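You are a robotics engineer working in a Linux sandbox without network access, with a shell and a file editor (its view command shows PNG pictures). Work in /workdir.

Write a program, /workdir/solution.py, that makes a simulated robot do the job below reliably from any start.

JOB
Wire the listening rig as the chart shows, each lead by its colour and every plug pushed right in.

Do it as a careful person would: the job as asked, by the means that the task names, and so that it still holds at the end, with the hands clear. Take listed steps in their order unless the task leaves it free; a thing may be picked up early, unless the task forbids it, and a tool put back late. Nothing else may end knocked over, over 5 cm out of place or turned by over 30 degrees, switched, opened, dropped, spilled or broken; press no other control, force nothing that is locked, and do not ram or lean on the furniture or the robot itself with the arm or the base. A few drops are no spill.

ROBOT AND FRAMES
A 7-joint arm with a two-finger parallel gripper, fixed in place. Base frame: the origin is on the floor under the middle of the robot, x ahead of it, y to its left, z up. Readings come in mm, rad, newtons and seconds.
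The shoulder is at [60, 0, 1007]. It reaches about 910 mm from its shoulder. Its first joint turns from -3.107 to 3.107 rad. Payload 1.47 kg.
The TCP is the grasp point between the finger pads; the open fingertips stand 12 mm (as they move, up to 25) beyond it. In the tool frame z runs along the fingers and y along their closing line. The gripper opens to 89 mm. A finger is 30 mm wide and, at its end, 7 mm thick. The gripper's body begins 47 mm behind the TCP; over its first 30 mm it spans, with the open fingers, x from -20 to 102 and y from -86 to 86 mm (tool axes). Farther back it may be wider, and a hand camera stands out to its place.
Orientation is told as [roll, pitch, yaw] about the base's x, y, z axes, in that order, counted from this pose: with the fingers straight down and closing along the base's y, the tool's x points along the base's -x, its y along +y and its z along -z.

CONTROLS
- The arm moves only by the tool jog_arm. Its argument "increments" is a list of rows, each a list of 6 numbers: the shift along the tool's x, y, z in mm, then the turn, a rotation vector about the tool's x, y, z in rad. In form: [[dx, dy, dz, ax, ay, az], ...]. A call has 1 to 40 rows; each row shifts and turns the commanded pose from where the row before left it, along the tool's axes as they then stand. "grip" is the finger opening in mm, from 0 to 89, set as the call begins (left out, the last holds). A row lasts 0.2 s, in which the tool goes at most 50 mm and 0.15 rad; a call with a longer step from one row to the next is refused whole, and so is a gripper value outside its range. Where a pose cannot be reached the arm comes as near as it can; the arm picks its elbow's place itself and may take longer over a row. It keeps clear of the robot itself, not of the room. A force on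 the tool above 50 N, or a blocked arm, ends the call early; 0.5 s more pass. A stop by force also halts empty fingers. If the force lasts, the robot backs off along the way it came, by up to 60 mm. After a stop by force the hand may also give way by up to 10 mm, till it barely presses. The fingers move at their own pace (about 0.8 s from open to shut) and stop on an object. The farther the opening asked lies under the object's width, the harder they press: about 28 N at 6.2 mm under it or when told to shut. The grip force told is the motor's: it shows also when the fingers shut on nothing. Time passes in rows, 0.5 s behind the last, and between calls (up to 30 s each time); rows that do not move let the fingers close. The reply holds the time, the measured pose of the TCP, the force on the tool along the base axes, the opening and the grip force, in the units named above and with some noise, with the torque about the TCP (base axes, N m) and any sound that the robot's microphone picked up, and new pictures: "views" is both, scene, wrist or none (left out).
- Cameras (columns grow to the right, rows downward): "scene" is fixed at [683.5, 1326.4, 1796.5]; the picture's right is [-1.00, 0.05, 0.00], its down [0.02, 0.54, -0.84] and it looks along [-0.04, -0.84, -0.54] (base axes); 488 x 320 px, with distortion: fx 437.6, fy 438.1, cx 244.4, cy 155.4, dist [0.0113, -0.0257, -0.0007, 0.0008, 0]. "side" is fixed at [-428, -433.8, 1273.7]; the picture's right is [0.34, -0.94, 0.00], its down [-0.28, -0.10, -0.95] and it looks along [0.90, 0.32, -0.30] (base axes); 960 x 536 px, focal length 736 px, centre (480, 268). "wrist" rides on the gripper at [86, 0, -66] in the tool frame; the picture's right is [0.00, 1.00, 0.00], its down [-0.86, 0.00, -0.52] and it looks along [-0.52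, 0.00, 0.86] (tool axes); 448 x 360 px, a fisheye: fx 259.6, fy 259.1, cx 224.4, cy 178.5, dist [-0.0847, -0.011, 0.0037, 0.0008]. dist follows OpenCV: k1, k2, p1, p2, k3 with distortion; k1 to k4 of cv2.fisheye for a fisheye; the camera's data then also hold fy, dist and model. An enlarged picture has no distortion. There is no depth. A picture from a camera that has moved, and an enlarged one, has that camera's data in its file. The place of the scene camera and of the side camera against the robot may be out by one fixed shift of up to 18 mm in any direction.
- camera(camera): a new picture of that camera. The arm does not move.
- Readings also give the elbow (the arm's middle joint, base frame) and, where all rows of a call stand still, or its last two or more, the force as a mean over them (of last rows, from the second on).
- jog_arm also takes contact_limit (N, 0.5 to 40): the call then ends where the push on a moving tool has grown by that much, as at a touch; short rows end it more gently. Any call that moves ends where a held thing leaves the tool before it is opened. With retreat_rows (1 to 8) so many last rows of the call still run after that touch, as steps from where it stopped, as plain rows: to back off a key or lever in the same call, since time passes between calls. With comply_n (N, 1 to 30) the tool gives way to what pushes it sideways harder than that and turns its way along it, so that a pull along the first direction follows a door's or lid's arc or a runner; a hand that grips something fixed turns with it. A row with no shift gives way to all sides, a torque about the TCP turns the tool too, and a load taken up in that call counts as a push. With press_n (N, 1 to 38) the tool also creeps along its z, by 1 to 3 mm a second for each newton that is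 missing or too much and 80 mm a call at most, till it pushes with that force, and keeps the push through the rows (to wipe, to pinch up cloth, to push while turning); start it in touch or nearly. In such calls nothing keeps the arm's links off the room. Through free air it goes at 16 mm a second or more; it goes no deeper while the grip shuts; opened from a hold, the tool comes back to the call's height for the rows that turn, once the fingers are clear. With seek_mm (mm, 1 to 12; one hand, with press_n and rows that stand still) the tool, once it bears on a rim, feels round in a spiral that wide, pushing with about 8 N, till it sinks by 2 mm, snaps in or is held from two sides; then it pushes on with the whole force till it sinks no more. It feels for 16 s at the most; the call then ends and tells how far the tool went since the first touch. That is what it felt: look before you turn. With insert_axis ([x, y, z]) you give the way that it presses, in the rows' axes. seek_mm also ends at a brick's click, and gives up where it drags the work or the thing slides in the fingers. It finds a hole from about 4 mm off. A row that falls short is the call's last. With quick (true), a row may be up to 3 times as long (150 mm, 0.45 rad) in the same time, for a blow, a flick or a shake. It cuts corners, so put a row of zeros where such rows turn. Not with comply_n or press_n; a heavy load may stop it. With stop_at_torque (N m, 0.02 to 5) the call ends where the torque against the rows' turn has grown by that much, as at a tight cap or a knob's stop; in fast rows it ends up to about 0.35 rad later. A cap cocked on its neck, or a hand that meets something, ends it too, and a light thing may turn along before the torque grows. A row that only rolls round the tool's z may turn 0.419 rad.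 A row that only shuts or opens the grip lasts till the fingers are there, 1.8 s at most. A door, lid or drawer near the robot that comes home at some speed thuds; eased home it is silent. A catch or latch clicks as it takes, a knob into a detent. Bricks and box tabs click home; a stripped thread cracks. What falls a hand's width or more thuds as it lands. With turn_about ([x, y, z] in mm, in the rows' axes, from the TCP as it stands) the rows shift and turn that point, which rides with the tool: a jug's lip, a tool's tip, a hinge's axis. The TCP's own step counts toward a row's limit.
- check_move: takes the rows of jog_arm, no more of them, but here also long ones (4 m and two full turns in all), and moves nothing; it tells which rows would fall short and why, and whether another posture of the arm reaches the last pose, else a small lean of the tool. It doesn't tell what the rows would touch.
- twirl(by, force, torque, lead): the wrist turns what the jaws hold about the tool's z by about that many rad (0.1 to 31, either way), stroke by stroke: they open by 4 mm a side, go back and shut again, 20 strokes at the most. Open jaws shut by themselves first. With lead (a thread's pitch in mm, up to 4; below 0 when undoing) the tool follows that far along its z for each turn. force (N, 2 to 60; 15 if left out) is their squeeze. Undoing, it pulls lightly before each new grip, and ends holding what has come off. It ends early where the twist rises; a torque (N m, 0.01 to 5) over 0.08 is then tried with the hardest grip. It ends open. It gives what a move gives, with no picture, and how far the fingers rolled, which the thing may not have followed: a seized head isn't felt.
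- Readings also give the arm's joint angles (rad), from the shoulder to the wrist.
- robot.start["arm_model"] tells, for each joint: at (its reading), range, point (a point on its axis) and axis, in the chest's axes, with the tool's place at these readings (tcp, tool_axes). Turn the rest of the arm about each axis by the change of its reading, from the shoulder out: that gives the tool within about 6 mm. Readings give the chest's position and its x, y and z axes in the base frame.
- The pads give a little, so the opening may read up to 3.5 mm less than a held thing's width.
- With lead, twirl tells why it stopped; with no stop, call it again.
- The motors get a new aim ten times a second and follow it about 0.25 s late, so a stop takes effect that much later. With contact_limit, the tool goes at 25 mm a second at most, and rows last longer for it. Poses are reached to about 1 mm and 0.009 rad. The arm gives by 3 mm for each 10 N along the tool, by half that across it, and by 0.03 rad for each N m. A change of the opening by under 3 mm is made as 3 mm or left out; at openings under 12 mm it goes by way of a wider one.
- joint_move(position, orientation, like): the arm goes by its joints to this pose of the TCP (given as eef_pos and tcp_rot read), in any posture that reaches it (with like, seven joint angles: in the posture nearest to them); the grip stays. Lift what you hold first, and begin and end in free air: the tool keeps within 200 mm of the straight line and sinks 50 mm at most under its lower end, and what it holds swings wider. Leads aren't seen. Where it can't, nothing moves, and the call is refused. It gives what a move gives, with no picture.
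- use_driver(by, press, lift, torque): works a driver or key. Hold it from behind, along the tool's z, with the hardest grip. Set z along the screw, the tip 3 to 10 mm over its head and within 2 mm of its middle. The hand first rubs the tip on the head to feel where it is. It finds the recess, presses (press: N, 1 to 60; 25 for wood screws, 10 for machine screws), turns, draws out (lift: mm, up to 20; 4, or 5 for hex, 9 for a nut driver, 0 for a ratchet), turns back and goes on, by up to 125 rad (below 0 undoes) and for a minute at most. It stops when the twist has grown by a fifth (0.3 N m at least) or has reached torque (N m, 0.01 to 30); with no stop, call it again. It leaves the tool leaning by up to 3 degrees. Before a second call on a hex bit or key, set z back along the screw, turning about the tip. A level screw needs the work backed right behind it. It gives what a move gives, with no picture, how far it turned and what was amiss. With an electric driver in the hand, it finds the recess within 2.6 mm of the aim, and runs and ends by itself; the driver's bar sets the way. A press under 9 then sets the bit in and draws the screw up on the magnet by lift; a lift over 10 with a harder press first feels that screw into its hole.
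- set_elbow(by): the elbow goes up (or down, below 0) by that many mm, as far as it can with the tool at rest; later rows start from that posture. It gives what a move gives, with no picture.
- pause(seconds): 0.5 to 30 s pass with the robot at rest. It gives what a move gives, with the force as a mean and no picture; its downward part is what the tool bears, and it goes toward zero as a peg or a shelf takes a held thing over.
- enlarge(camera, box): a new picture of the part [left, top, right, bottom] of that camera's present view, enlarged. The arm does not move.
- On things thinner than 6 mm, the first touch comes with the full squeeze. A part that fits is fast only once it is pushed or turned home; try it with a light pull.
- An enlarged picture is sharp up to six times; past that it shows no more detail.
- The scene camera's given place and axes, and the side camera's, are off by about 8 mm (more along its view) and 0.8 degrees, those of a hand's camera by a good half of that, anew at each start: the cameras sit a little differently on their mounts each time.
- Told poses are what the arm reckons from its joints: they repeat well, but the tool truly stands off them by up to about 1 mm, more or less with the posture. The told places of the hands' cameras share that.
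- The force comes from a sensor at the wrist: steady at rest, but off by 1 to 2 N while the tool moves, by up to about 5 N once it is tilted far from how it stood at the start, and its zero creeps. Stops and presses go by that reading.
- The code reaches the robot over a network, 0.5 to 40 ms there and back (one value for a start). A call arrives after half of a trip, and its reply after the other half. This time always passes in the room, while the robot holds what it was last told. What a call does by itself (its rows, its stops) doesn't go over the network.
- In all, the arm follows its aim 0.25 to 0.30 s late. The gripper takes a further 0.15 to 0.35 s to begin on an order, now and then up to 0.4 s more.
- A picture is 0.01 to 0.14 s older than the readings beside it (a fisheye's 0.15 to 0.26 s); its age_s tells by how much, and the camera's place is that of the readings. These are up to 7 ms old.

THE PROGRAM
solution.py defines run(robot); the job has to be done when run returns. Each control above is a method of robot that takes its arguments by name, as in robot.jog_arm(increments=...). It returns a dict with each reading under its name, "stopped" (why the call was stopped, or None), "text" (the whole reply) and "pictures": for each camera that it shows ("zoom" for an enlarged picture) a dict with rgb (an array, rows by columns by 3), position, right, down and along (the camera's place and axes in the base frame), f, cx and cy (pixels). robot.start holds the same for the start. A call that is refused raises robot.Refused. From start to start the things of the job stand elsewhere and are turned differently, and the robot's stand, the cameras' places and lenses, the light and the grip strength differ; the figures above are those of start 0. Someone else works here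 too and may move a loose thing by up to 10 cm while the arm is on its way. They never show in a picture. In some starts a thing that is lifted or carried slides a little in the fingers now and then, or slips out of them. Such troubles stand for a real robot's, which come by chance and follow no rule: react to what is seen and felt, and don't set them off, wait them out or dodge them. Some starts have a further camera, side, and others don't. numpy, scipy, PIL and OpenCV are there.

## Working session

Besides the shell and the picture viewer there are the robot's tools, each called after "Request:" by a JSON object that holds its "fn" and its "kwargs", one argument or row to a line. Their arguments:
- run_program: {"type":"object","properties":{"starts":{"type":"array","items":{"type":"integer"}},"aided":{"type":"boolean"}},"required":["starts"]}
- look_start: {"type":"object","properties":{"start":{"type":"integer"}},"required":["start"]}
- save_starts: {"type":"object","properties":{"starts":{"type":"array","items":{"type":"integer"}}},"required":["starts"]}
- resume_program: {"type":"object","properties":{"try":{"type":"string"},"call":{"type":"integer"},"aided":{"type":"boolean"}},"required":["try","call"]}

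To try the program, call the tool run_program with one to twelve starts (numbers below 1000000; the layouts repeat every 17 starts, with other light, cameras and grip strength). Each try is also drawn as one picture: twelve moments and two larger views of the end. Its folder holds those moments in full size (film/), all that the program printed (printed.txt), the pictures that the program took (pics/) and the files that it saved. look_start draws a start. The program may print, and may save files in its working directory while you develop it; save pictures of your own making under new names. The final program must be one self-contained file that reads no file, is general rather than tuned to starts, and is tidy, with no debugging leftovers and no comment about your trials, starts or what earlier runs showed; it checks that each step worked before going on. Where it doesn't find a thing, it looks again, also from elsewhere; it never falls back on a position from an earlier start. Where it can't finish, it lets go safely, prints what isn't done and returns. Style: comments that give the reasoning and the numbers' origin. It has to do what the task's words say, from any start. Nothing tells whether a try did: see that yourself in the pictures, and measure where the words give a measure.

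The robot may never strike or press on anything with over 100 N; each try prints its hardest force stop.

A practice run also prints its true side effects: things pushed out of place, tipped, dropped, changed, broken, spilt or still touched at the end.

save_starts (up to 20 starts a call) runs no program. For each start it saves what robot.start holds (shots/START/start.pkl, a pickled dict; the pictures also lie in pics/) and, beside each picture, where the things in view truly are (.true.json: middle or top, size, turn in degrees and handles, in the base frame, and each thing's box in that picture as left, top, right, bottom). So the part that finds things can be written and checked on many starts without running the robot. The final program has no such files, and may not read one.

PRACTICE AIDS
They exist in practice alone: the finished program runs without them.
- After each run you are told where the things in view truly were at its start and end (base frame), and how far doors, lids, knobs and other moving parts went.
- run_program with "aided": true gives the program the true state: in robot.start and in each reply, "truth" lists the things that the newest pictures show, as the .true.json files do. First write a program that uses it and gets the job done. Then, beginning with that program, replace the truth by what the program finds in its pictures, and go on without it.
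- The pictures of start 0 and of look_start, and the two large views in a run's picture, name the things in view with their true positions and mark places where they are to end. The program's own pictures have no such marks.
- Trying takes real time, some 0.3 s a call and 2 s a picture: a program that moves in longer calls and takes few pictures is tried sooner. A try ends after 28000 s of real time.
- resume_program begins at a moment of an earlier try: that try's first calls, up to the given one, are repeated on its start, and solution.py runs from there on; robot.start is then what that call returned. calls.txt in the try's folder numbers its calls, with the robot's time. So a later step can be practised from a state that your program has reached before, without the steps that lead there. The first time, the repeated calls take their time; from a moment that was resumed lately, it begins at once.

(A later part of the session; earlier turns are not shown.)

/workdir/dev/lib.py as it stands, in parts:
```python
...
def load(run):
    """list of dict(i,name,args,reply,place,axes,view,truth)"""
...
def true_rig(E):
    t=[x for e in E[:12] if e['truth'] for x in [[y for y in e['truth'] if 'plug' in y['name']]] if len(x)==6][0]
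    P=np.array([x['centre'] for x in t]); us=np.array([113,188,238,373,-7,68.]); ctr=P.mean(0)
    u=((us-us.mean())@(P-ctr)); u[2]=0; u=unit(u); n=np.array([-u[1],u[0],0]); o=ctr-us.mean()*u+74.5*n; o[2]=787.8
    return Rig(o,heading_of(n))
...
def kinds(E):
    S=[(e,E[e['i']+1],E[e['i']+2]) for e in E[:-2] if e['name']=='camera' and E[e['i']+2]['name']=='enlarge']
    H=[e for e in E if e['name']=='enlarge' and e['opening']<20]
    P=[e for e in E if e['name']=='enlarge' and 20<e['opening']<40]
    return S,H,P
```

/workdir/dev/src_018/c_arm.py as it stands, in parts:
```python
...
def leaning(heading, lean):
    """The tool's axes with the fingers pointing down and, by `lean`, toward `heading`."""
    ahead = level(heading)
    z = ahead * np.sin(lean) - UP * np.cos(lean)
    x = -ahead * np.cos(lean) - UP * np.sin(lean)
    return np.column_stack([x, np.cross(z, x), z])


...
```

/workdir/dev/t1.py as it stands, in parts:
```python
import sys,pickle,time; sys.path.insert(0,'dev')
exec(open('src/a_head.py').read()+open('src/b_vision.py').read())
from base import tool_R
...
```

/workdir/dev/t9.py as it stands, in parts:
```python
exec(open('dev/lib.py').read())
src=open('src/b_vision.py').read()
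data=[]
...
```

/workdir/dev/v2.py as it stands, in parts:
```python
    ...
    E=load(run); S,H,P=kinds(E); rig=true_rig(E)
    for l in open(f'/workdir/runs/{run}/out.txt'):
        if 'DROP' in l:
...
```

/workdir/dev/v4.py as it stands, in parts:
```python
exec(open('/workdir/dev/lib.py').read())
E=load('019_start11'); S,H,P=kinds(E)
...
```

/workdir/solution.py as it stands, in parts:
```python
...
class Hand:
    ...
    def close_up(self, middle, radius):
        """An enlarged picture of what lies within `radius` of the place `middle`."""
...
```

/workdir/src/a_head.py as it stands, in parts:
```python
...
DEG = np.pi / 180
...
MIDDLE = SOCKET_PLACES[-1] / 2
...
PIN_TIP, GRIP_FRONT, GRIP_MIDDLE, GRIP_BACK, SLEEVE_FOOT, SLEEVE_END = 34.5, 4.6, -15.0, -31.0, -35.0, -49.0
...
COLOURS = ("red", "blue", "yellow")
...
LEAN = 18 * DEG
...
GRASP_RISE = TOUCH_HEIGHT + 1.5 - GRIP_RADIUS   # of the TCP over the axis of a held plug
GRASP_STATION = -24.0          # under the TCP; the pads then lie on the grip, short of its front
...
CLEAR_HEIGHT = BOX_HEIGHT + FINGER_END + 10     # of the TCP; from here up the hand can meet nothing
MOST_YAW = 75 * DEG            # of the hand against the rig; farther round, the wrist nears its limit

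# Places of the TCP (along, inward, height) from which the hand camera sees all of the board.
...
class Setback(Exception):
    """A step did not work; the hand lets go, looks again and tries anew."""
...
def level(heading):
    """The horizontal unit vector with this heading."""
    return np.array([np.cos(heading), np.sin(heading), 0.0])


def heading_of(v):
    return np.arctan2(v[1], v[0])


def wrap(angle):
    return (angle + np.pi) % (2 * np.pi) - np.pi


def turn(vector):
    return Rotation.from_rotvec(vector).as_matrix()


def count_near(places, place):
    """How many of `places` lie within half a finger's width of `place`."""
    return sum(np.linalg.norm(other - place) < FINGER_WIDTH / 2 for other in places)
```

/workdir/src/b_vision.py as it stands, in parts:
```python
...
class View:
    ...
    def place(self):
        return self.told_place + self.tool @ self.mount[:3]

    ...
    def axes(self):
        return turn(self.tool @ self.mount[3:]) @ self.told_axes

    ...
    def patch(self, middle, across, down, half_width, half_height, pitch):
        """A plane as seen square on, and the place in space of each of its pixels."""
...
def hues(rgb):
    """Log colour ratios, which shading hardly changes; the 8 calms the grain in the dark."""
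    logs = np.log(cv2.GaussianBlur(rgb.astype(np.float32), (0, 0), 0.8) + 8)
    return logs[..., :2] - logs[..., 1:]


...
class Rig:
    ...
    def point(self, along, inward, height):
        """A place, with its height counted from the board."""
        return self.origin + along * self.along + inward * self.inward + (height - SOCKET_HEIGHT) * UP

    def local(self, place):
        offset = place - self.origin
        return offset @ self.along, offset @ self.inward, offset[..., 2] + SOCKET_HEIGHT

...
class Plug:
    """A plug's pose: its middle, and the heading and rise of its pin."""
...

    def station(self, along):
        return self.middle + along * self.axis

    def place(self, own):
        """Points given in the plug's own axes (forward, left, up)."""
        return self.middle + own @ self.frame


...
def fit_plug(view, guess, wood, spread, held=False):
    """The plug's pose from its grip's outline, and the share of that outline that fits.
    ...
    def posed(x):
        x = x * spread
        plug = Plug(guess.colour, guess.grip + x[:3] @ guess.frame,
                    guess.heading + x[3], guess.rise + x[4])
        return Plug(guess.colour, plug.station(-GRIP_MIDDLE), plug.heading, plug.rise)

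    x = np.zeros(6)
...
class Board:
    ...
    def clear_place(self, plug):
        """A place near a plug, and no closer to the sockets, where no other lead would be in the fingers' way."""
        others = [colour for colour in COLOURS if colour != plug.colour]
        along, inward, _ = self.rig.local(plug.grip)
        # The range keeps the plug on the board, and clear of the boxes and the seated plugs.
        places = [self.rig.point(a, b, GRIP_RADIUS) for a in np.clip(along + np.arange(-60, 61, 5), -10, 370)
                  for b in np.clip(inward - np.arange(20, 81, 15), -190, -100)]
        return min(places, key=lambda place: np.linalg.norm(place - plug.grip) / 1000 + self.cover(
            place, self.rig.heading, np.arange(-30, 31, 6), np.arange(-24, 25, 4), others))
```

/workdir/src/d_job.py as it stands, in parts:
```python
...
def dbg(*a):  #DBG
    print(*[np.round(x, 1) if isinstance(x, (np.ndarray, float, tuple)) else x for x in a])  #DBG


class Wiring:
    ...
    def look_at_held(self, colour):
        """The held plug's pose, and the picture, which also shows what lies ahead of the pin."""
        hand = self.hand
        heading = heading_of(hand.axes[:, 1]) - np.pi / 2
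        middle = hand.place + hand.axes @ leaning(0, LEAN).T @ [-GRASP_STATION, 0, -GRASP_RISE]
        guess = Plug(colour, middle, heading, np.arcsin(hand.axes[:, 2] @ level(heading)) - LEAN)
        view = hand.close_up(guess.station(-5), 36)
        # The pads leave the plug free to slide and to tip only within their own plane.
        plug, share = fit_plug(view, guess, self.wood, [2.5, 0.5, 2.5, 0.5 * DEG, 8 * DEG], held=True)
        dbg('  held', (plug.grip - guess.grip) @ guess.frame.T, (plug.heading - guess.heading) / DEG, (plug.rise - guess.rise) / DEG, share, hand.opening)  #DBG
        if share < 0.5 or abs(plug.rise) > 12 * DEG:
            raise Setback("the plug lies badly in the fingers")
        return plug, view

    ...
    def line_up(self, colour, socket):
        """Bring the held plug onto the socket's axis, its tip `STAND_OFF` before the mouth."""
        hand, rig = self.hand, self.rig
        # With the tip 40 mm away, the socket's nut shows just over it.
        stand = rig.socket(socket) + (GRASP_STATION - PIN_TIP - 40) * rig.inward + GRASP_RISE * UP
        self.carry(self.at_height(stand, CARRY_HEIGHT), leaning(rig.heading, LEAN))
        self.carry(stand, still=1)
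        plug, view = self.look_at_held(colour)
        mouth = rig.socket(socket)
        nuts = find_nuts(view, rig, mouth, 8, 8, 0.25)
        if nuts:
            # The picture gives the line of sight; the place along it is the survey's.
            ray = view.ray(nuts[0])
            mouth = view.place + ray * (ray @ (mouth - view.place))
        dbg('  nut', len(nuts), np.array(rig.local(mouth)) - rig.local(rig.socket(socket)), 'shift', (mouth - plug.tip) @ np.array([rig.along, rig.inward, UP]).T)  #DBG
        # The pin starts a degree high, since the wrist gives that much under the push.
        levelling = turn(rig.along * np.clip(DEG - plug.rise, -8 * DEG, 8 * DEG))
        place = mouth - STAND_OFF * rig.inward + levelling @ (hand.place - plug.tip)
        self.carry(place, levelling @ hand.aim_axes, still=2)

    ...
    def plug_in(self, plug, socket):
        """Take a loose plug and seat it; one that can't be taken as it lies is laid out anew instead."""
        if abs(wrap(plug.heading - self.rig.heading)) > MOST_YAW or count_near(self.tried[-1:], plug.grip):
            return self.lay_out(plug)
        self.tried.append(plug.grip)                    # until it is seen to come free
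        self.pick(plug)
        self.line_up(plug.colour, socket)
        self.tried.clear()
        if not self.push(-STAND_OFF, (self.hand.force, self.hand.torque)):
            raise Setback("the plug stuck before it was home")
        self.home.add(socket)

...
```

View /workdir/v/a.png

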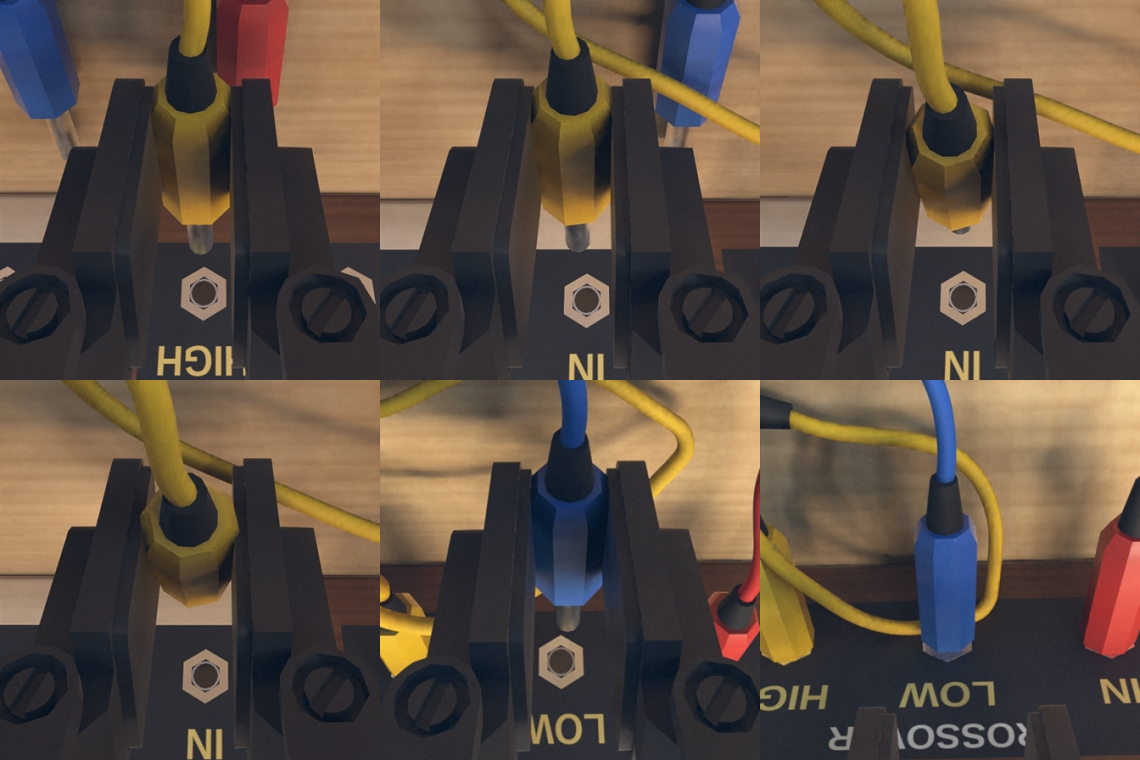

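```bash
cd /workdir && cat > dev/t13.py <<'E'
exec(open('/workdir/dev/lib.py').read())
import os
from multiprocessing import Pool
def one(run):
    E=load(run); S,H,P=kinds(E); out=[]
    txt=open(f'/workdir/runs/{run}/out.txt').read().split('\n')
    cols=[];c=None
    for l in txt:
        if l.split(' ')[0] in COLOURS: c=l.split(' ')[0]
        if l.startswith('  held'): cols.append(c)
    rig=true_rig(E) if E[0]['truth'] is not None else None
    wide=S[1][0]['view']
    bare,_=wide.patch(rig.point(MIDDLE,-130,0),rig.along,rig.inward,170,110,2.0); wood=np.median(hues(bare),axis=(0,1))
    for e,colour in zip(H,cols):
        heading=heading_of(e['axes'][:,1])-np.pi/2
        middle=e['place']+e['axes']@leaning(0,LEAN).T@[-GRASP_STATION,0,-GRASP_RISE]
        g0=Plug(colour,middle,heading,np.arcsin(e['axes'][:,2]@level(heading))-LEAN)
        res=[]
        for t in (0,-20,-10,10,20):
            g=Plug(colour,g0.grip,heading,g0.rise+t*DEG); g=Plug(colour,g.station(-GRIP_MIDDLE),heading,g.rise)
            p,sh=fit_plug(e['view'],g,wood,[2.5,.5,2.5,.5*DEG,8*DEG],held=True)
            res.append((sh,(p.rise-g0.rise)/DEG,(p.grip-g0.grip)@g0.frame.T))
        out.append((run,e['i'],colour,res))
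    return out
runs=[os.path.basename(d) for d in sorted(glob.glob('runs/019_*')+glob.glob('runs/018_*'))]
with Pool(8) as p: R=sum(p.map(one,runs),[])
pickle.dump(R,open('dev/held.pkl','wb'))
sh=np.array([r[3][0][0] for r in R]); print(len(R),np.histogram(sh,[0,.5,.6,.7,.8,.9,1.01])[0])
for run,i,c,res in R:
    best=max(res,key=lambda r:r[0])
    if res[0][0]<0.9 or abs(best[1]-res[0][1])>3 or abs(best[1])>4: print(run,i,c,' | '.join(f'{s:.2f} {r:.0f} {d[0]:.0f},{d[2]:.0f}' for s,r,d in res))
E
python3 dev/t13.py
```

```text
129 [  1   1   4   1   4 118]
018_start16 168 yellow 0.64 -12 -1,3 | 0.64 -12 -1,3 | 0.61 -12 -1,3 | 0.20 8 1,2 | 0.27 29 1,4
018_start16 238 yellow 0.66 0 1,2 | 0.21 -29 1,2 | 0.66 0 1,2 | 0.66 0 1,1 | 0.57 25 -2,-4
018_start18 480 yellow 0.75 8 0,-1 | 0.68 -9 2,3 | 0.75 8 -0,-1 | 0.75 8 0,-1 | 0.75 9 1,-2
018_start2 296 blue 0.95 -10 -1,0 | 0.93 -10 -1,0 | 0.95 -10 -1,0 | 0.93 -10 -1,0 | 0.23 9 2,5
018_start4 93 yellow 0.64 -7 2,3 | 0.43 -16 1,2 | 0.93 -9 3,4 | 0.48 7 1,0 | 0.48 17 -1,-2
018_start4 242 blue 0.45 10 2,6 | 0.36 -10 -1,-1 | 0.48 10 1,6 | 0.45 11 2,5 | 0.23 21 1,2
018_start4 460 blue 0.89 -0 1,2 | 0.89 -0 0,2 | 0.89 -0 0,2 | 0.89 0 1,1 | 0.59 22 -2,-3
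018_start8 259 blue 0.86 -1 1,3 | 0.86 -1 1,3 | 0.86 -1 1,3 | 0.86 -1 2,3 | 0.86 -1 2,2
019_start11 92 yellow 0.68 8 -0,-1 | 0.98 -10 1,4 | 0.98 -10 1,4 | 0.68 15 -1,-2 | 0.66 15 -1,-2
019_start11 149 yellow 0.57 7 -1,-1 | 0.86 -14 1,5 | 0.57 5 -1,-0 | 0.61 16 -1,-3 | 0.61 16 -1,-3
019_start2 332 blue 0.89 -1 1,2 | 0.89 -1 -0,2 | 0.89 -1 0,2 | 0.93 -0 1,2 | 0.93 -0 1,2
019_start4 93 yellow 0.82 -10 2,1 | 0.93 -10 1,2 | 0.86 -10 2,2 | 0.52 2 0,-1 | 0.52 12 -1,-3
```

```bash
cd /workdir && grep -h "  held" runs/014_*/out.txt runs/016_*/out.txt | awk '{print $(NF-1)}' | sort -n | uniq -c | head -5; python3 - <<'E'
p='src/d_job.py'; s=open(p).read()
a=s.index('        middle = hand.place + hand.axes @ leaning(0, LEAN).T'); b=s.index('        return plug, view')
s=s[:a]+'''        grip = hand.place + hand.axes @ leaning(0, LEAN).T @ [GRIP_MIDDLE - GRASP_STATION, 0, -GRASP_RISE]
        rise = np.arcsin(hand.axes[:, 2] @ level(heading)) - LEAN
        view = hand.close_up(grip + 10 * level(heading), 36)
        # The pads leave the plug free to slide and to tip only within their own plane.
        # Seen from behind, a tipped plug misleads a fit that starts level, so several are tried.
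        fits = [fit_plug(view, Plug.by_grip(colour, grip, heading, rise + tip * DEG), self.wood,
                         [2.5, 0.5, 2.5, 0.5 * DEG, 8 * DEG], held=True) for tip in (0, -10, -20, 10)]
        plug, share = max(fits, key=lambda fit: fit[1])
        dbg('  held', (plug.grip - grip) @ plug.frame.T, (plug.heading - heading) / DEG, (plug.rise - rise) / DEG, share, hand.opening)  #DBG
        if share < 0.7 or not HELD_RISE[0] < plug.rise < HELD_RISE[1]:
            raise Setback("the plug lies badly in the fingers")
'''+s[b:]
s=s.replace('levelling = turn(rig.along * np.clip(DEG - plug.rise, -8 * DEG, 8 * DEG))','levelling = turn(rig.along * (DEG - plug.rise))')
s=s.replace('''        if abs(wrap(plug.heading - self.rig.heading)) > MOST_YAW or count_near(self.tried[-1:], plug.grip):
''','''        yaw = wrap(plug.heading - self.rig.heading)
        room = -self.rig.local(plug.grip)[1] > HAND_RADIUS
        if yaw > MOST_YAW or (yaw < -MOST_YAW and not room) or count_near(self.tried[-1:], plug.grip):
''')
open(p,'w').write(s)

p='src/a_head.py'; s=open(p).read()
s=s.replace('''MOST_YAW = 75 * DEG            # of the hand against the rig; farther round, the wrist nears its limit
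''','''# Turned farther against the rig, the hand reaches toward the boxes; to the left, the wrist also nears its limit.
MOST_YAW = 75 * DEG
HAND_RADIUS = 133.0            # to the far corner of the gripper's body, (102, 86) as stated
HELD_RISE = (-15 * DEG, 8 * DEG)    # what the hand can level out and still clear the board and the boxes
''')
open(p,'w').write(s)

p='src/b_vision.py'; s=open(p).read()
s=s.replace('''    def station(self, along):
''','''    @classmethod
    def by_grip(cls, colour, grip, heading, rise):
        """The plug that has the middle of its grip at this place."""
        return cls(colour, cls(colour, grip, heading, rise).station(-GRIP_MIDDLE), heading, rise)

    def station(self, along):
''')
s=s.replace('''        plug = Plug(guess.colour, guess.grip + x[:3] @ guess.frame,
                    guess.heading + x[3], guess.rise + x[4])
        return Plug(guess.colour, plug.station(-GRIP_MIDDLE), plug.heading, plug.rise)
''','''        return Plug.by_grip(guess.colour, guess.grip + x[:3] @ guess.frame, guess.heading + x[3], guess.rise + x[4])
''')
s=s.replace("np.clip(inward - np.arange(20, 81, 15), -190, -100)]","np.clip(inward - np.arange(20, 81, 15), -190, -110)]")
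open(p,'w').write(s)
E
python3 dev/build.py 'SALT=1;PROB=0.4' dev/drop.py && grep -n "def look_at_held" -A20 solution.py
```

```text
      1 0.8
     19 0.9
    118 1.0
843:    def look_at_held(self, colour):
844-        """The held plug's pose, and the picture, which also shows what lies ahead of the pin."""
845-        hand = self.hand
846-        heading = heading_of(hand.axes[:, 1]) - np.pi / 2
847-        grip = hand.place + hand.axes @ leaning(0, LEAN).T @ [GRIP_MIDDLE - GRASP_STATION, 0, -GRASP_RISE]
848-        rise = np.arcsin(hand.axes[:, 2] @ level(heading)) - LEAN
849-        view = hand.close_up(grip + 10 * level(heading), 36)
850-        # The pads leave the plug free to slide and to tip only within their own plane.
851-        # Seen from behind, a tipped plug misleads a fit that starts level, so several are tried.
852-        fits = [fit_plug(view, Plug.by_grip(colour, grip, heading, rise + tip * DEG), self.wood,
853-                         [2.5, 0.5, 2.5, 0.5 * DEG, 8 * DEG], held=True) for tip in (0, -10, -20, 10)]
854-        plug, share = max(fits, key=lambda fit: fit[1])
855-        dbg('  held', (plug.grip - grip) @ plug.frame.T, (plug.heading - heading) / DEG, (plug.rise - rise) / DEG, share, hand.opening)  #DBG
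856-        if share < 0.7 or not HELD_RISE[0] < plug.rise < HELD_RISE[1]:
857-            raise Setback("the plug lies badly in the fingers")
858-        return plug, view
859-
860-    # -------- taking and carrying a plug
861-
862-    def at_height(self, place, height):
863-        """The place over `place` at this height over the board."""
```

Request:
{"fn": "run_program", "kwargs": {
  "starts": [1,6,7,10,11,12,14,15,2,8],
  "aided": true
}}

```text
start 1: the program ran to its end; ended at 703 s after 418 calls; force stops 0; side effects: none; picture: runs/020_start1/film.png
truly, at the start (base frame, mm): red lead middle [575.0, 17.0, 757.0]; red plug middle [669.0, -24.0, 761.0], turned -136.0 degrees; red plug middle [615.0, -77.0, 761.0], turned -136.0 degrees; blue lead middle [453.0, -79.0, 757.0]; blue plug middle [579.0, -112.0, 761.0], turned -136.0 degrees; blue plug middle [483.0, -206.0, 761.0], turned -136.0 degrees; yellow lead middle [661.0, 101.0, 757.0]; yellow plug middle [754.0, 59.0, 761.0], turned -136.0 degrees; yellow plug middle [701.0, 7.0, 761.0], turned -136.0 degrees; listening rig middle [620.0, -75.0, 817.0], turned -136.0 degrees
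truly, at the end (base frame, mm): red lead middle [679.0, 15.0, 780.0]; red plug middle [762.0, -30.0, 788.0], turned -136.0 degrees; red plug middle [721.0, -71.0, 788.0], turned -135.0 degrees; blue lead middle [546.0, -97.0, 774.0]; blue plug middle [688.0, -103.0, 788.0], turned -136.0 degrees; blue plug middle [550.0, -239.0, 788.0], turned -136.0 degrees; yellow lead middle [571.0, -128.0, 774.0]; yellow plug middle [610.0, -179.0, 788.0], turned -136.0 degrees; yellow plug middle [655.0, -135.0, 788.0], turned -135.0 degrees; listening rig middle [620.0, -75.0, 817.0], turned -136.0 degrees; wiring chart middle [820.0, -327.0, 933.0], turned -133.0 degrees
the plug (opening 0.0 mm).
Setback with the yellow lead: something lies under the fingers.
Setback with the yellow lead: something lies under the fingers.
Setback with the red lead: something lies under the fingers.
Done: all plugs are home as the chart shows.

start 6: the program ran to its end; ended at 617 s after 393 calls; force stops 0; side effects: none; picture: runs/020_start6/film.png
truly, at the start (base frame, mm): red lead middle [484.0, 64.0, 757.0]; red plug middle [578.0, 23.0, 761.0], turned -135.0 degrees; red plug middle [525.0, -30.0, 761.0], turned -135.0 degrees; blue lead middle [362.0, -34.0, 757.0]; blue plug middle [489.0, -65.0, 761.0], turned -135.0 degrees; blue plug middle [394.0, -161.0, 761.0], turned -135.0 degrees; yellow lead middle [569.0, 149.0, 757.0]; yellow plug middle [663.0, 108.0, 761.0], turned -135.0 degrees; yellow plug middle [610.0, 55.0, 761.0], turned -135.0 degrees; listening rig middle [530.0, -28.0, 817.0], turned -135.0 degrees; wiring chart middle [744.0, -226.0, 933.0], turned -136.0 degrees
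truly, at the end (base frame, mm): red lead middle [586.0, 65.0, 780.0]; red plug middle [673.0, 18.0, 788.0], turned -135.0 degrees; red plug middle [631.0, -23.0, 788.0], turned -135.0 degrees; blue lead middle [458.0, -51.0, 774.0]; blue plug middle [599.0, -56.0, 788.0], turned -136.0 degrees; blue plug middle [461.0, -192.0, 788.0], turned -135.0 degrees; yellow lead middle [481.0, -81.0, 776.0]; yellow plug middle [521.0, -132.0, 788.0], turned -135.0 degrees; yellow plug middle [566.0, -88.0, 788.0], turned -135.0 degrees; listening rig middle [531.0, -28.0, 817.0], turned -135.0 degrees; wiring chart middle [744.0, -226.0, 933.0], turned -136.0 degrees
firm hold of the plug (opening 0.0 mm).
Setback with the blue lead: the fingers have no firm hold of the plug (opening 0.0 mm).
Setback with the blue lead: the fingers have no firm hold of the plug (opening 0.0 mm).
Done: all plugs are home as the chart shows.

start 7: the program ran to its end; ended at 1111 s after 612 calls; force stops 0; side effects: none; picture: runs/020_start7/film.png
truly, at the start (base frame, mm): red lead middle [556.0, 16.0, 757.0]; red plug middle [651.0, -21.0, 761.0], turned -133.0 degrees; red plug middle [600.0, -76.0, 761.0], turned -133.0 degrees; blue lead middle [438.0, -85.0, 757.0]; blue plug middle [565.0, -112.0, 761.0], turned -133.0 degrees; blue plug middle [473.0, -211.0, 761.0], turned -133.0 degrees; yellow lead middle [638.0, 104.0, 757.0]; yellow plug middle [733.0, 66.0, 761.0], turned -133.0 degrees; yellow plug middle [682.0, 12.0, 761.0], turned -133.0 degrees; listening rig middle [605.0, -74.0, 817.0], turned -133.0 degrees; wiring chart middle [817.0, -287.0, 933.0], turned -133.0 degrees
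truly, at the end (base frame, mm): red lead middle [656.0, 13.0, 779.0]; red plug middle [745.0, -23.0, 788.0], turned -133.0 degrees; red plug middle [705.0, -65.0, 788.0], turned -133.0 degrees; blue lead middle [532.0, -99.0, 774.0]; blue plug middle [674.0, -99.0, 788.0], turned -133.0 degrees; blue plug middle [541.0, -240.0, 788.0], turned -133.0 degrees; yellow lead middle [559.0, -128.0, 774.0]; yellow plug middle [600.0, -179.0, 788.0], turned -133.0 degrees; yellow plug middle [643.0, -133.0, 788.0], turned -133.0 degrees; listening rig middle [605.0, -74.0, 817.0], turned -133.0 degrees; wiring chart middle [817.0, -287.0, 933.0], turned -133.0 degrees
nder the fingers.
Setback with the red lead: the plug's way is blocked.
Setback with the blue lead: the fingers have no firm hold of the plug (opening 0.0 mm).
Setback with the red lead: the fingers missed the cord.
Done: all plugs are home as the chart shows.

start 10: the program ran to its end; ended at 1428 s after 778 calls; force stops 1, the hardest at 50 N; side effects: none; picture: runs/020_start10/film.png
truly, at the start (base frame, mm): red lead middle [538.0, 58.0, 757.0]; red plug middle [633.0, 19.0, 761.0], turned -134.0 degrees; red plug middle [581.0, -35.0, 761.0], turned -134.0 degrees; blue lead middle [418.0, -42.0, 757.0]; blue plug middle [546.0, -71.0, 761.0], turned -134.0 degrees; blue plug middle [452.0, -168.0, 761.0], turned -134.0 degrees; yellow lead middle [622.0, 144.0, 757.0]; yellow plug middle [716.0, 105.0, 761.0], turned -134.0 degrees; yellow plug middle [664.0, 51.0, 761.0], turned -134.0 degrees; listening rig middle [586.0, -33.0, 817.0], turned -134.0 degrees; wiring chart middle [793.0, -298.0, 933.0], turned -135.0 degrees
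truly, at the end (base frame, mm): red lead middle [689.0, 36.0, 782.0]; red plug middle [687.0, -26.0, 788.0], turned -134.0 degrees; red plug middle [727.0, 16.0, 788.0], turned -134.0 degrees; blue lead middle [530.0, -56.0, 775.0]; blue plug middle [520.0, -199.0, 788.0], turned -134.0 degrees; blue plug middle [655.0, -59.0, 788.0], turned -134.0 degrees; yellow lead middle [554.0, 6.0, 768.0]; yellow plug middle [608.0, 101.0, 763.0], turned -30.0 degrees; yellow plug middle [623.0, -92.0, 788.0], turned -134.0 degrees; listening rig middle [586.0, -33.0, 817.0], turned -134.0 degrees
ed lead: the plug lies badly in the fingers.
Setback with the red lead: the fingers missed the cord.
Setback with the red lead: something lies under the fingers.
Setback with the red lead: something lies under the fingers.
Not done: yellow plug into tweeter IN

start 11: the program ran to its end; ended at 408 s after 283 calls; force stops 0; side effects: none; picture: runs/020_start11/film.png
truly, at the start (base frame, mm): red lead middle [515.0, 47.0, 757.0]; red plug middle [610.0, 10.0, 761.0], turned -133.0 degrees; red plug middle [559.0, -45.0, 761.0], turned -133.0 degrees; blue lead middle [397.0, -56.0, 757.0]; blue plug middle [525.0, -82.0, 761.0], turned -133.0 degrees; blue plug middle [434.0, -181.0, 761.0], turned -133.0 degrees; yellow lead middle [596.0, 135.0, 757.0]; yellow plug middle [691.0, 98.0, 761.0], turned -133.0 degrees; yellow plug middle [640.0, 43.0, 761.0], turned -133.0 degrees; listening rig middle [564.0, -43.0, 817.0], turned -133.0 degrees
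truly, at the end (base frame, mm): red lead middle [615.0, 52.0, 780.0]; red plug middle [705.0, 9.0, 788.0], turned -133.0 degrees; red plug middle [665.0, -34.0, 788.0], turned -133.0 degrees; blue lead middle [493.0, -69.0, 774.0]; blue plug middle [634.0, -68.0, 788.0], turned -133.0 degrees; blue plug middle [503.0, -210.0, 788.0], turned -133.0 degrees; yellow lead middle [519.0, -98.0, 774.0]; yellow plug middle [560.0, -148.0, 788.0], turned -133.0 degrees; yellow plug middle [603.0, -102.0, 788.0], turned -132.0 degrees; listening rig middle [565.0, -43.0, 817.0], turned -133.0 degrees; wiring chart middle [779.0, -263.0, 933.0], turned -138.0 degrees
Done: all plugs are home as the chart shows.

start 12: the program ran to its end; ended at 801 s after 465 calls; force stops 0; side effects: none; picture: runs/020_start12/film.png
truly, at the start (base frame, mm): red lead middle [534.0, 182.0, 757.0]; red plug middle [625.0, 138.0, 761.0], turned -137.0 degrees; red plug middle [570.0, 87.0, 761.0], turned -137.0 degrees; blue lead middle [408.0, 90.0, 757.0]; blue plug middle [534.0, 53.0, 761.0], turned -137.0 degrees; blue plug middle [434.0, -38.0, 761.0], turned -137.0 degrees; yellow lead middle [622.0, 264.0, 757.0]; yellow plug middle [714.0, 219.0, 761.0], turned -137.0 degrees; yellow plug middle [658.0, 168.0, 761.0], turned -137.0 degrees; listening rig middle [576.0, 89.0, 817.0], turned -137.0 degrees; wiring chart middle [765.0, -137.0, 933.0], turned -135.0 degrees
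truly, at the end (base frame, mm): red lead middle [636.0, 180.0, 780.0]; red plug middle [719.0, 129.0, 788.0], turned -138.0 degrees; red plug middle [677.0, 90.0, 788.0], turned -137.0 degrees; blue lead middle [517.0, 70.0, 775.0]; blue plug middle [500.0, -73.0, 788.0], turned -138.0 degrees; blue plug middle [643.0, 59.0, 788.0], turned -137.0 degrees; yellow lead middle [522.0, 43.0, 775.0]; yellow plug middle [563.0, -15.0, 788.0], turned -137.0 degrees; yellow plug middle [609.0, 28.0, 788.0], turned -137.0 degrees; listening rig middle [576.0, 88.0, 817.0], turned -137.0 degrees; wiring chart middle [765.0, -137.0, 933.0], turned -135.0 degrees
 lead: the fingers have no firm hold of the plug (opening 0.0 mm).
Setback with the red lead: something lies under the fingers.
Setback with the blue lead: the fingers have no firm hold of the plug (opening 0.0 mm).
Done: all plugs are home as the chart shows.

start 14: the program ran to its end; ended at 439 s after 300 calls; force stops 0; side effects: none; picture: runs/020_start14/film.png
truly, at the start (base frame, mm): red lead middle [526.0, 117.0, 757.0]; red plug middle [622.0, 82.0, 761.0], turned -132.0 degrees; red plug middle [572.0, 26.0, 761.0], turned -132.0 degrees; blue lead middle [410.0, 12.0, 757.0]; blue plug middle [539.0, -11.0, 761.0], turned -132.0 degrees; blue plug middle [449.0, -112.0, 761.0], turned -132.0 degrees; yellow lead middle [605.0, 207.0, 757.0]; yellow plug middle [701.0, 172.0, 761.0], turned -132.0 degrees; yellow plug middle [651.0, 116.0, 761.0], turned -132.0 degrees; listening rig middle [577.0, 28.0, 817.0], turned -132.0 degrees
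truly, at the end (base frame, mm): red lead middle [626.0, 125.0, 780.0]; red plug middle [716.0, 83.0, 788.0], turned -132.0 degrees; red plug middle [677.0, 40.0, 788.0], turned -131.0 degrees; blue lead middle [505.0, 1.0, 773.0]; blue plug middle [647.0, 5.0, 788.0], turned -131.0 degrees; blue plug middle [518.0, -140.0, 788.0], turned -132.0 degrees; yellow lead middle [533.0, -28.0, 774.0]; yellow plug middle [575.0, -76.0, 788.0], turned -132.0 degrees; yellow plug middle [616.0, -29.0, 788.0], turned -131.0 degrees; listening rig middle [577.0, 28.0, 817.0], turned -132.0 degrees
Setback with the blue lead: the fingers have no firm hold of the plug (opening 0.0 mm).
Done: all plugs are home as the chart shows.

start 15: the program ran to its end; ended at 546 s after 360 calls; force stops 0; side effects: none; picture: runs/020_start15/film.png
truly, at the start (base frame, mm): red lead middle [548.0, 134.0, 757.0]; red plug middle [644.0, 100.0, 761.0], turned -131.0 degrees; red plug middle [594.0, 43.0, 761.0], turned -131.0 degrees; blue lead middle [433.0, 29.0, 757.0]; blue plug middle [561.0, 6.0, 761.0], turned -131.0 degrees; blue plug middle [472.0, -95.0, 761.0], turned -131.0 degrees; yellow lead middle [627.0, 224.0, 757.0]; yellow plug middle [723.0, 190.0, 761.0], turned -131.0 degrees; yellow plug middle [674.0, 133.0, 761.0], turned -131.0 degrees
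truly, at the end (base frame, mm): red lead middle [648.0, 142.0, 781.0]; red plug middle [738.0, 101.0, 788.0], turned -132.0 degrees; red plug middle [700.0, 57.0, 788.0], turned -131.0 degrees; blue lead middle [528.0, 18.0, 774.0]; blue plug middle [669.0, 22.0, 788.0], turned -131.0 degrees; blue plug middle [541.0, -123.0, 788.0], turned -132.0 degrees; yellow lead middle [555.0, -10.0, 774.0]; yellow plug middle [598.0, -59.0, 788.0], turned -132.0 degrees; yellow plug middle [639.0, -12.0, 788.0], turned -131.0 degrees; listening rig middle [600.0, 45.0, 817.0], turned -131.0 degrees; wiring chart middle [822.0, -179.0, 933.0], turned -134.0 degrees
 firm hold of the plug (opening 0.0 mm).
Setback with the red lead: the fingers have no firm hold of the plug (opening 0.0 mm).
Setback with the blue lead: the fingers have no firm hold of the plug (opening 0.0 mm).
Done: all plugs are home as the chart shows.

start 2: the program ran to its end; ended at 614 s after 392 calls; force stops 0; side effects: none; picture: runs/020_start2/film.png
truly, at the start (base frame, mm): red lead middle [490.0, -181.0, 757.0]; red plug middle [527.0, -276.0, 761.0], turned -180.0 degrees; red plug middle [452.0, -276.0, 761.0], turned -180.0 degrees; blue lead middle [335.0, -164.0, 757.0]; blue plug middle [402.0, -276.0, 761.0], turned -180.0 degrees; blue plug middle [267.0, -276.0, 761.0], turned -180.0 degrees; yellow lead middle [610.0, -181.0, 757.0]; yellow plug middle [647.0, -276.0, 761.0], turned -180.0 degrees; yellow plug middle [572.0, -276.0, 761.0], turned -180.0 degrees
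truly, at the end (base frame, mm): red lead middle [562.0, -251.0, 780.0]; red plug middle [591.0, -346.0, 788.0], turned 180.0 degrees; red plug middle [532.0, -346.0, 788.0], turned -180.0 degrees; blue lead middle [390.0, -243.0, 775.0]; blue plug middle [487.0, -346.0, 788.0], turned 180.0 degrees; blue plug middle [293.0, -346.0, 788.0], turned 180.0 degrees; yellow lead middle [388.0, -285.0, 777.0]; yellow plug middle [377.0, -346.0, 788.0], turned -180.0 degrees; yellow plug middle [441.0, -346.0, 788.0], turned 180.0 degrees; listening rig middle [457.0, -279.0, 817.0], turned -180.0 degrees; wiring chart middle [461.0, -594.0, 933.0], turned 180.0 degrees
ead: the fingers have no firm hold of the plug (opening 0.0 mm).
Setback with the yellow lead: something lies under the fingers.
Setback with the red lead: the fingers have no firm hold of the plug (opening 0.0 mm).
Done: all plugs are home as the chart shows.

start 8: the program ran to its end; ended at 476 s after 319 calls; force stops 0; side effects: none; picture: runs/020_start8/film.png
truly, at the start (base frame, mm): red lead middle [493.0, -350.0, 757.0]; red plug middle [530.0, -445.0, 761.0], turned -180.0 degrees; red plug middle [455.0, -445.0, 761.0], turned -180.0 degrees; blue lead middle [337.0, -334.0, 757.0]; blue plug middle [405.0, -446.0, 761.0], turned -180.0 degrees; blue plug middle [270.0, -446.0, 761.0], turned -180.0 degrees; yellow lead middle [612.0, -350.0, 757.0]; yellow plug middle [650.0, -445.0, 761.0], turned -180.0 degrees; yellow plug middle [575.0, -445.0, 761.0], turned -180.0 degrees; listening rig middle [460.0, -448.0, 817.0], turned -180.0 degrees
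truly, at the end (base frame, mm): red lead middle [563.0, -422.0, 780.0]; red plug middle [593.0, -516.0, 788.0], turned -179.0 degrees; red plug middle [535.0, -517.0, 788.0], turned -179.0 degrees; blue lead middle [390.0, -416.0, 774.0]; blue plug middle [489.0, -518.0, 788.0], turned -179.0 degrees; blue plug middle [295.0, -521.0, 788.0], turned -179.0 degrees; yellow lead middle [388.0, -455.0, 774.0]; yellow plug middle [380.0, -520.0, 788.0], turned -179.0 degrees; yellow plug middle [443.0, -519.0, 788.0], turned -179.0 degrees; listening rig middle [459.0, -451.0, 817.0], turned -179.0 degrees; wiring chart middle [443.0, -754.0, 933.0], turned 180.0 degrees
Setback with the blue lead: the fingers have no firm hold of the plug (opening 0.0 mm).
Setback with the blue lead: the fingers have no firm hold of the plug (opening 0.0 mm).
Done: all plugs are home as the chart shows.
```

```bash
cd /workdir && cat > dev/t14.py <<'E'
exec(open('/workdir/dev/lib.py').read())
E=load(sys.argv[1]); rig=true_rig(E)
hit=[e['i'] for e in E if e['reply'].get('stopped') and 'changed by' not in e['reply']['text']]
print(hit)
for h in hit:
  for e in E[h-9:h+4]:
    a={k:v for k,v in e['args'].items() if k not in('increments','box')}
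    yaw=wrap(heading_of(e['axes'][:,1])-np.pi/2-rig.heading)/DEG
    print(e['i'],e['name'],a,len(e['args'].get('increments',[])),np.round(rig.local(e['place'])),f'yaw {yaw:.0f} lean {np.arccos(-e["axes"][2,2])/DEG:.0f}',e['opening'],e['reply'].get('contact_force'),str(e['reply'].get('stopped'))[:70], np.round(e['reply'].get('joint angles',[0]),1))
  print(E[h]['reply']['text'])
E
python3 dev/t14.py 020_start10; grep -vE "nut|push" runs/020_start10/out.txt | sed 's/survey \([0-9]*\) \[[^]]*\] [-0-9.]* /sv\1 /' | cut -c1-150 | head -75
```

```text
[377]
368 enlarge {'camera': 'wrist'} 0 [ 172. -189.  252.] yaw 0 lean 10 88.5 None None [0]
369 enlarge {'camera': 'wrist'} 0 [ 172. -189.  252.] yaw 0 lean 10 88.5 None None [0]
370 jog_arm {'grip': 26.0} 7 [ 192. -136.  176.] yaw -41 lean 18 25.9 [0.0, 0.3, 0.0] None [ 0.   0.1  0.1  2.1 -0.4  1.  -1.3]
371 jog_arm {'contact_limit': 6} 11 [ 192. -136.   83.] yaw -41 lean 18 25.9 [0.1, 0.0, -0.1] None [ 0.   0.2  0.1  2.2 -0.5  0.8 -1.2]
372 enlarge {'camera': 'wrist'} 0 [ 192. -136.   83.] yaw -41 lean 18 25.9 None None [0]
373 jog_arm {'contact_limit': 6} 2 [ 192. -138.   74.] yaw -39 lean 18 25.9 [0.2, 0.0, 0.0] None [ 0.   0.2  0.1  2.2 -0.5  0.8 -1.2]
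374 jog_arm {'contact_limit': 4} 8 [ 192. -139.   36.] yaw -39 lean 18 25.9 [0.5, -0.1, 0.7] None [ 0.   0.3  0.1  2.2 -0.6  0.7 -1.1]
375 jog_arm {'contact_limit': 3} 14 [ 193. -138.   33.] yaw -39 lean 18 25.9 [0.8, -0.3, 1.5] stopped in row 7: the force on the tool changed by as much as was aske [ 0.   0.3  0.1  2.2 -0.6  0.7 -1.1]
376 jog_arm {} 1 [ 193. -139.   34.] yaw -39 lean 18 25.9 [0.4, -0.1, 0.4] None [ 0.   0.3  0.1  2.2 -0.6  0.7 -1.1]
377 jog_arm {'grip': 0} 5 [ 188. -135.   41.] yaw -39 lean 18 2.8 [-0.1, 0.1, -1.3] stopped in row 1: the force on the tool passed its limit at 50 N (the  [ 0.   0.3  0.1  2.2 -0.6  0.7 -1.1]
378 jog_arm {'grip': 26.0} 5 [ 187. -135.   42.] yaw -39 lean 18 25.9 [0.2, 0.0, -0.3] None [ 0.   0.3  0.1  2.2 -0.6  0.7 -1.1]
379 jog_arm {'contact_limit': 8} 4 [ 187. -144.   72.] yaw -39 lean 18 25.9 [0.0, 0.3, -0.2] None [ 0.   0.2  0.1  2.2 -0.5  0.8 -1.2]
380 jog_arm {'contact_limit': 8} 11 [ 187. -144.  178.] yaw -39 lean 18 25.9 [0.0, 0.1, -0.5] None [ 0.   0.   0.1  2.1 -0.4  1.  -1.3]
time: 650.6
eef_pos: [537.1, 7.3, 794.6]
tcp_rot: [0.01, -0.318, -1.452]
contact_force: [-0.1, 0.1, -1.3]
mean force: [0.22, 0.42, 3.25]
wrist_torque: [-0.05, 0.0, 0.02]
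grip_width: 2.8
grip_force: 27.7
joint angles: [0.028, 0.311, 0.089, 2.206, -0.557, 0.693, -1.134]
elbow: [198.8, 9.0, 1270.0]
joints allow a turn about the tool's z of: [5.236, -2.094]
chest position: [0.1, 0.2, 1007.2]
chest axes: [[1.0, 0.0, -0.0001], [0.0, 1.0, 0.0], [0.0001, 0.0, 1.0]]
stops so far: 1, the hardest at 50 N
stopped in row 1: the force on the tool passed its limit at 50 N (the readings are from after the stop); the commanded pose is now the measured one
 sv7 7 set() {} r[189 -73  7]-1,0 1.7 y[ 69 -73  7]-1,0 1.6 b[239 -73  7]-1,0 1.5 y[ -7 -74  7]4,0 1.5 r[113 -74  7]4,0 1.5 b[371 -74  7]-1,0 1.5
mount [-3.5  3.6  0.4] {'red': (1, 2), 'blue': (3, 6), 'yellow': (4, 5)}
 sv14 15 set() {} r[189 -74  7]-1,0 1.6 r[113 -74  7]4,0 1.6 y[ 69 -74  7]-1,0 1.6 y[ -7 -73  7]4,0 1.5 b[239 -73  7]-1,0 1.4 b[373 -75  7]-1,0 1.4
yellow 4
 close y[ 69 -76  7]0,-0 0.0 1.0
  touch -0.3 [-0.2  0.   0.4]
  held [0.5 0.2 1. ] 0.2 0.8 1.0 14.7
  DROP 4 0.4 [200.4 -85.2  54.8] 0.0 30
Setback with the yellow lead: the fingers have no firm hold of the plug (opening 0.0 mm).
 sv37 15 set() {} r[181 -73  7]4,0 1.7 y[206 -56  7]-6,0 1.6 r[112 -73  7]4,0 1.5 b[372 -74  7]-1,0 1.5 y[ 45 -105  7]44,0 1.5 b[239 -73  7]-1,0 1.4
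yellow 4
 close y[206 -59  8]-4,-0 0.0 1.0
  touch 14.2 [-0.1  0.   0.4]
Setback with the yellow lead: something lies under the fingers.
 sv49 14 set() {} r[181 -73  7]4,0 1.6 r[112 -73  7]4,0 1.6 b[372 -74  7]-1,0 1.5 y[ 45 -105  7]44,0 1.5 y[205 -55  7]-6,0 1.4 b[238 -73  7]-1,0 1.4
yellow 4
  touch -0.6 [0.1 0.1 0.2]
  cord [ 185.1 -180.2   25. ] -30.5 14.0 3.1 [ 148.3 -110.     7.4]
  drawn [ 149.2 -222.5   73.3] 3.1 [ 0.2  0.1 -0.3]
 sv65 12 set() {} y[178 -98  7]-11,0 1.6 y[ 64 -125  7]14,0 1.5 r[ 147 -116  7]4,0 1.5 r[ 114 -128  7]-16,0 1.5 b[372 -74  7]-1,0 1.5 b[238 -73  7]-1,
yellow 4
 close y[ 178 -100  7]-10,-0 0.0 1.0
  touch 9.4 [-0.2 -0.2  0.7]
Setback with the yellow lead: something lies under the fingers.
 sv77 13 set() {} r[ 146 -116  7]4,0 1.6 y[178 -98  7]-11,0 1.6 y[ 64 -125  7]14,0 1.6 r[ 114 -128  7]-16,0 1.5 b[372 -74  7]-1,0 1.5 b[239 -73  7]-1,
yellow 4
  touch -0.8 [0.1 0.3 0.7]
  cord [ 153.7 -223.9   25. ] -24.4 14.0 3.1 [ 185.3 -132.9    7.4]
  drawn [ 185.8 -246.7   74.1] 3.1 [ 0.2  0.  -0.3]
 sv93 10 set() {} y[ 173 -120  7]9,0 1.5 y[ 79 -178  7]29,0 1.5 b[372 -74  7]-1,0 1.5 r[ 155 -145  7]19,0 1.5 r[ 111 -171  7]9,0 1.5 b[239 -73  7]-1,0
yellow 4
 close y[ 173 -123  7]12,-0 0.0 1.0
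  touch 13.3 [ 0.2 -0.2  0.8]
Setback with the yellow lead: something lies under the fingers.
 sv105 10 set() {} y[ 173 -120  7]8,0 1.5 r[ 154 -144  7]18,0 1.5 y[ 78 -178  7]28,0 1.5 r[ 111 -171  7]8,0 1.4 b[238 -73  7]-2,0 1.4 b[372 -74  7]-2,
yellow 4
  touch -0.0 [0.2 0.1 0.4]
  cord [ 190.3 -256.    25. ] -14.4 14.0 4.5 [ 200.4 -154.8    7.4]
  drawn [ 200.5 -278.4   75.2] 3.1 [ 0.2  0.4 -0.2]
 sv121 10 set() {} b[372 -73  7]-1,0 1.5 r[ 109 -163  7]4,0 1.5 y[ 190 -142  7]14,0 1.5 b[239 -72  7]-1,0 1.4 r[ 154 -149  7]19,0 1.4 y[ 81 -257  7]59
yellow 4
 close y[ 189 -144  7]16,-0 0.0 1.0
  touch -1.3 [0.3 0.2 0.6]
  held [0.7 0.4 0.5] -0.3 0.3 1.0 15.0
 sv164 11 {4} {4: -0.1} b[372 -74  7]-1,0 1.5 r[ 155 -149  7]19,0 1.5 r[ 107 -162  7]9,0 1.4 b[238 -73  7]-1,0 1.4 y[ 90 -268  7]134,0 1.1
yellow 5
  touch 0.0 [ 0.  -0.1  0.6]
  cord [ 139.7 -220.9   25. ] 125.3 14.0 2.8 [  70.9 -190.     7.4]
  drawn [ 124.6 -211.6   58.6] 2.8 [ 1.8 -2.3 -0.3]
 sv180 9 {4} {4: 0.2} b[372 -74  7]-1,0 1.5 b[239 -74  7]-1,0 1.4 r[ 131 -155  7]39,0 1.4 r[ 107 -153  7]14,0 1.4 y[ 58 -184  7]79,0 1.3
yellow 5
  touch -0.1 [-0.3  0.1  0.9]
  cord [  72.3 -187.3   25. ] 78.5 26.0 14.7 [  72.3 -190.     7.4]
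  drawn [  73.8 -189.8   44.8] 14.7 [ 0.  -0.3 -0.3]
 sv196 11 {4} {4: 0.7} b[372 -75  7]-1,0 1.4 b[239 -74  7]-1,0 1.4 r[ 132 -155  7]39,0 1.3 r[ 107 -155  7]14,0 1.3 y[ 61 -184  7]79,0 1.2
red 2
 close r[ 108 -156  7]11,-0 0.0 1.0
  touch 10.8 [0.1 0.  0.2]
Setback with the red lead: something lies under the fingers.
 sv208 11 {4} {4: 0.5} b[373 -73  7]-1,0 1.5 b[239 -72  7]-1,0 1.4 r[ 132 -154  7]39,0 1.4 y[ 59 -183  7]79,0 1.3 r[ 108 -154  7]14,0 1.3
red 2
  touch -0.7 [0.2 0.1 0.3]
  cord [ 122.1 -221.5   25. ] 7.6 14.0 3.1 [ 136.1 -188.7    7.4]
  drawn [ 136.2 -244.7   58.5] 3.1 [ 0.2  0.  -0.4]
 sv224 11 {4} {4: 0.5} b[372 -75  7]-2,0 1.5 b[238 -73  7]-2,0 1.4 y[ 65 -193  7]83,0 1.4 r[ 129 -171  7]3,0 1.3
 sv228 11 {4} {4: 0.5} b[372 -74  7]-1,0 1.4 b[239 -74  7]-1,0 1.3 r[ 129 -172  7]4,0 1.3 y[ 65 -198  7]89,0 1.2
 sv232 11 {4} {4: 0.2} b[239 -75  7]-1,0 1.4 b[373 -74  7]-1,0 1.4 y[ 67 -195  7]84,0 1.3 r[ 136 -172  7]-1,0 1.3
 sv236 11 {4} {4: 0.4} b[373 -73  7]-2,0 1.4 b[239 -74  7]-2,0 1.3 r[ 128 -171  7]3,0 1.2 y[ 63 -194  7]83,0 1.2
red 2
 close r[ 131 -170  13]1,6 0.0 0.7
  touch 8.0 [0.1 0.2 0.6]
Setback with the red lead: something lies under the fingers.
 sv248 10 {4} {4: 0.2} b[239 -74  7]-1,0 1.4 b[372 -74  7]-1,0 1.4 r[ 129 -170  7]4,0 1.3 y[ 65 -196  7]89,0 1.3
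 sv252 11 {4} {4: 0.7} b[373 -73  7]-1,0 1.4 b[239 -74  7]-1,0 1.4 r[ 130 -171  7]4,0 1.2 y[ 65 -192  7]84,0 1.2
 sv256 11 {4} {4: 0.5} b[372 -73  7]-1,0 1.4 b[238 -74  7]-1,0 1.4 y[ 67 -197  7]89,0 1.3 r[ 135 -171  7]-1,0 1.1
```

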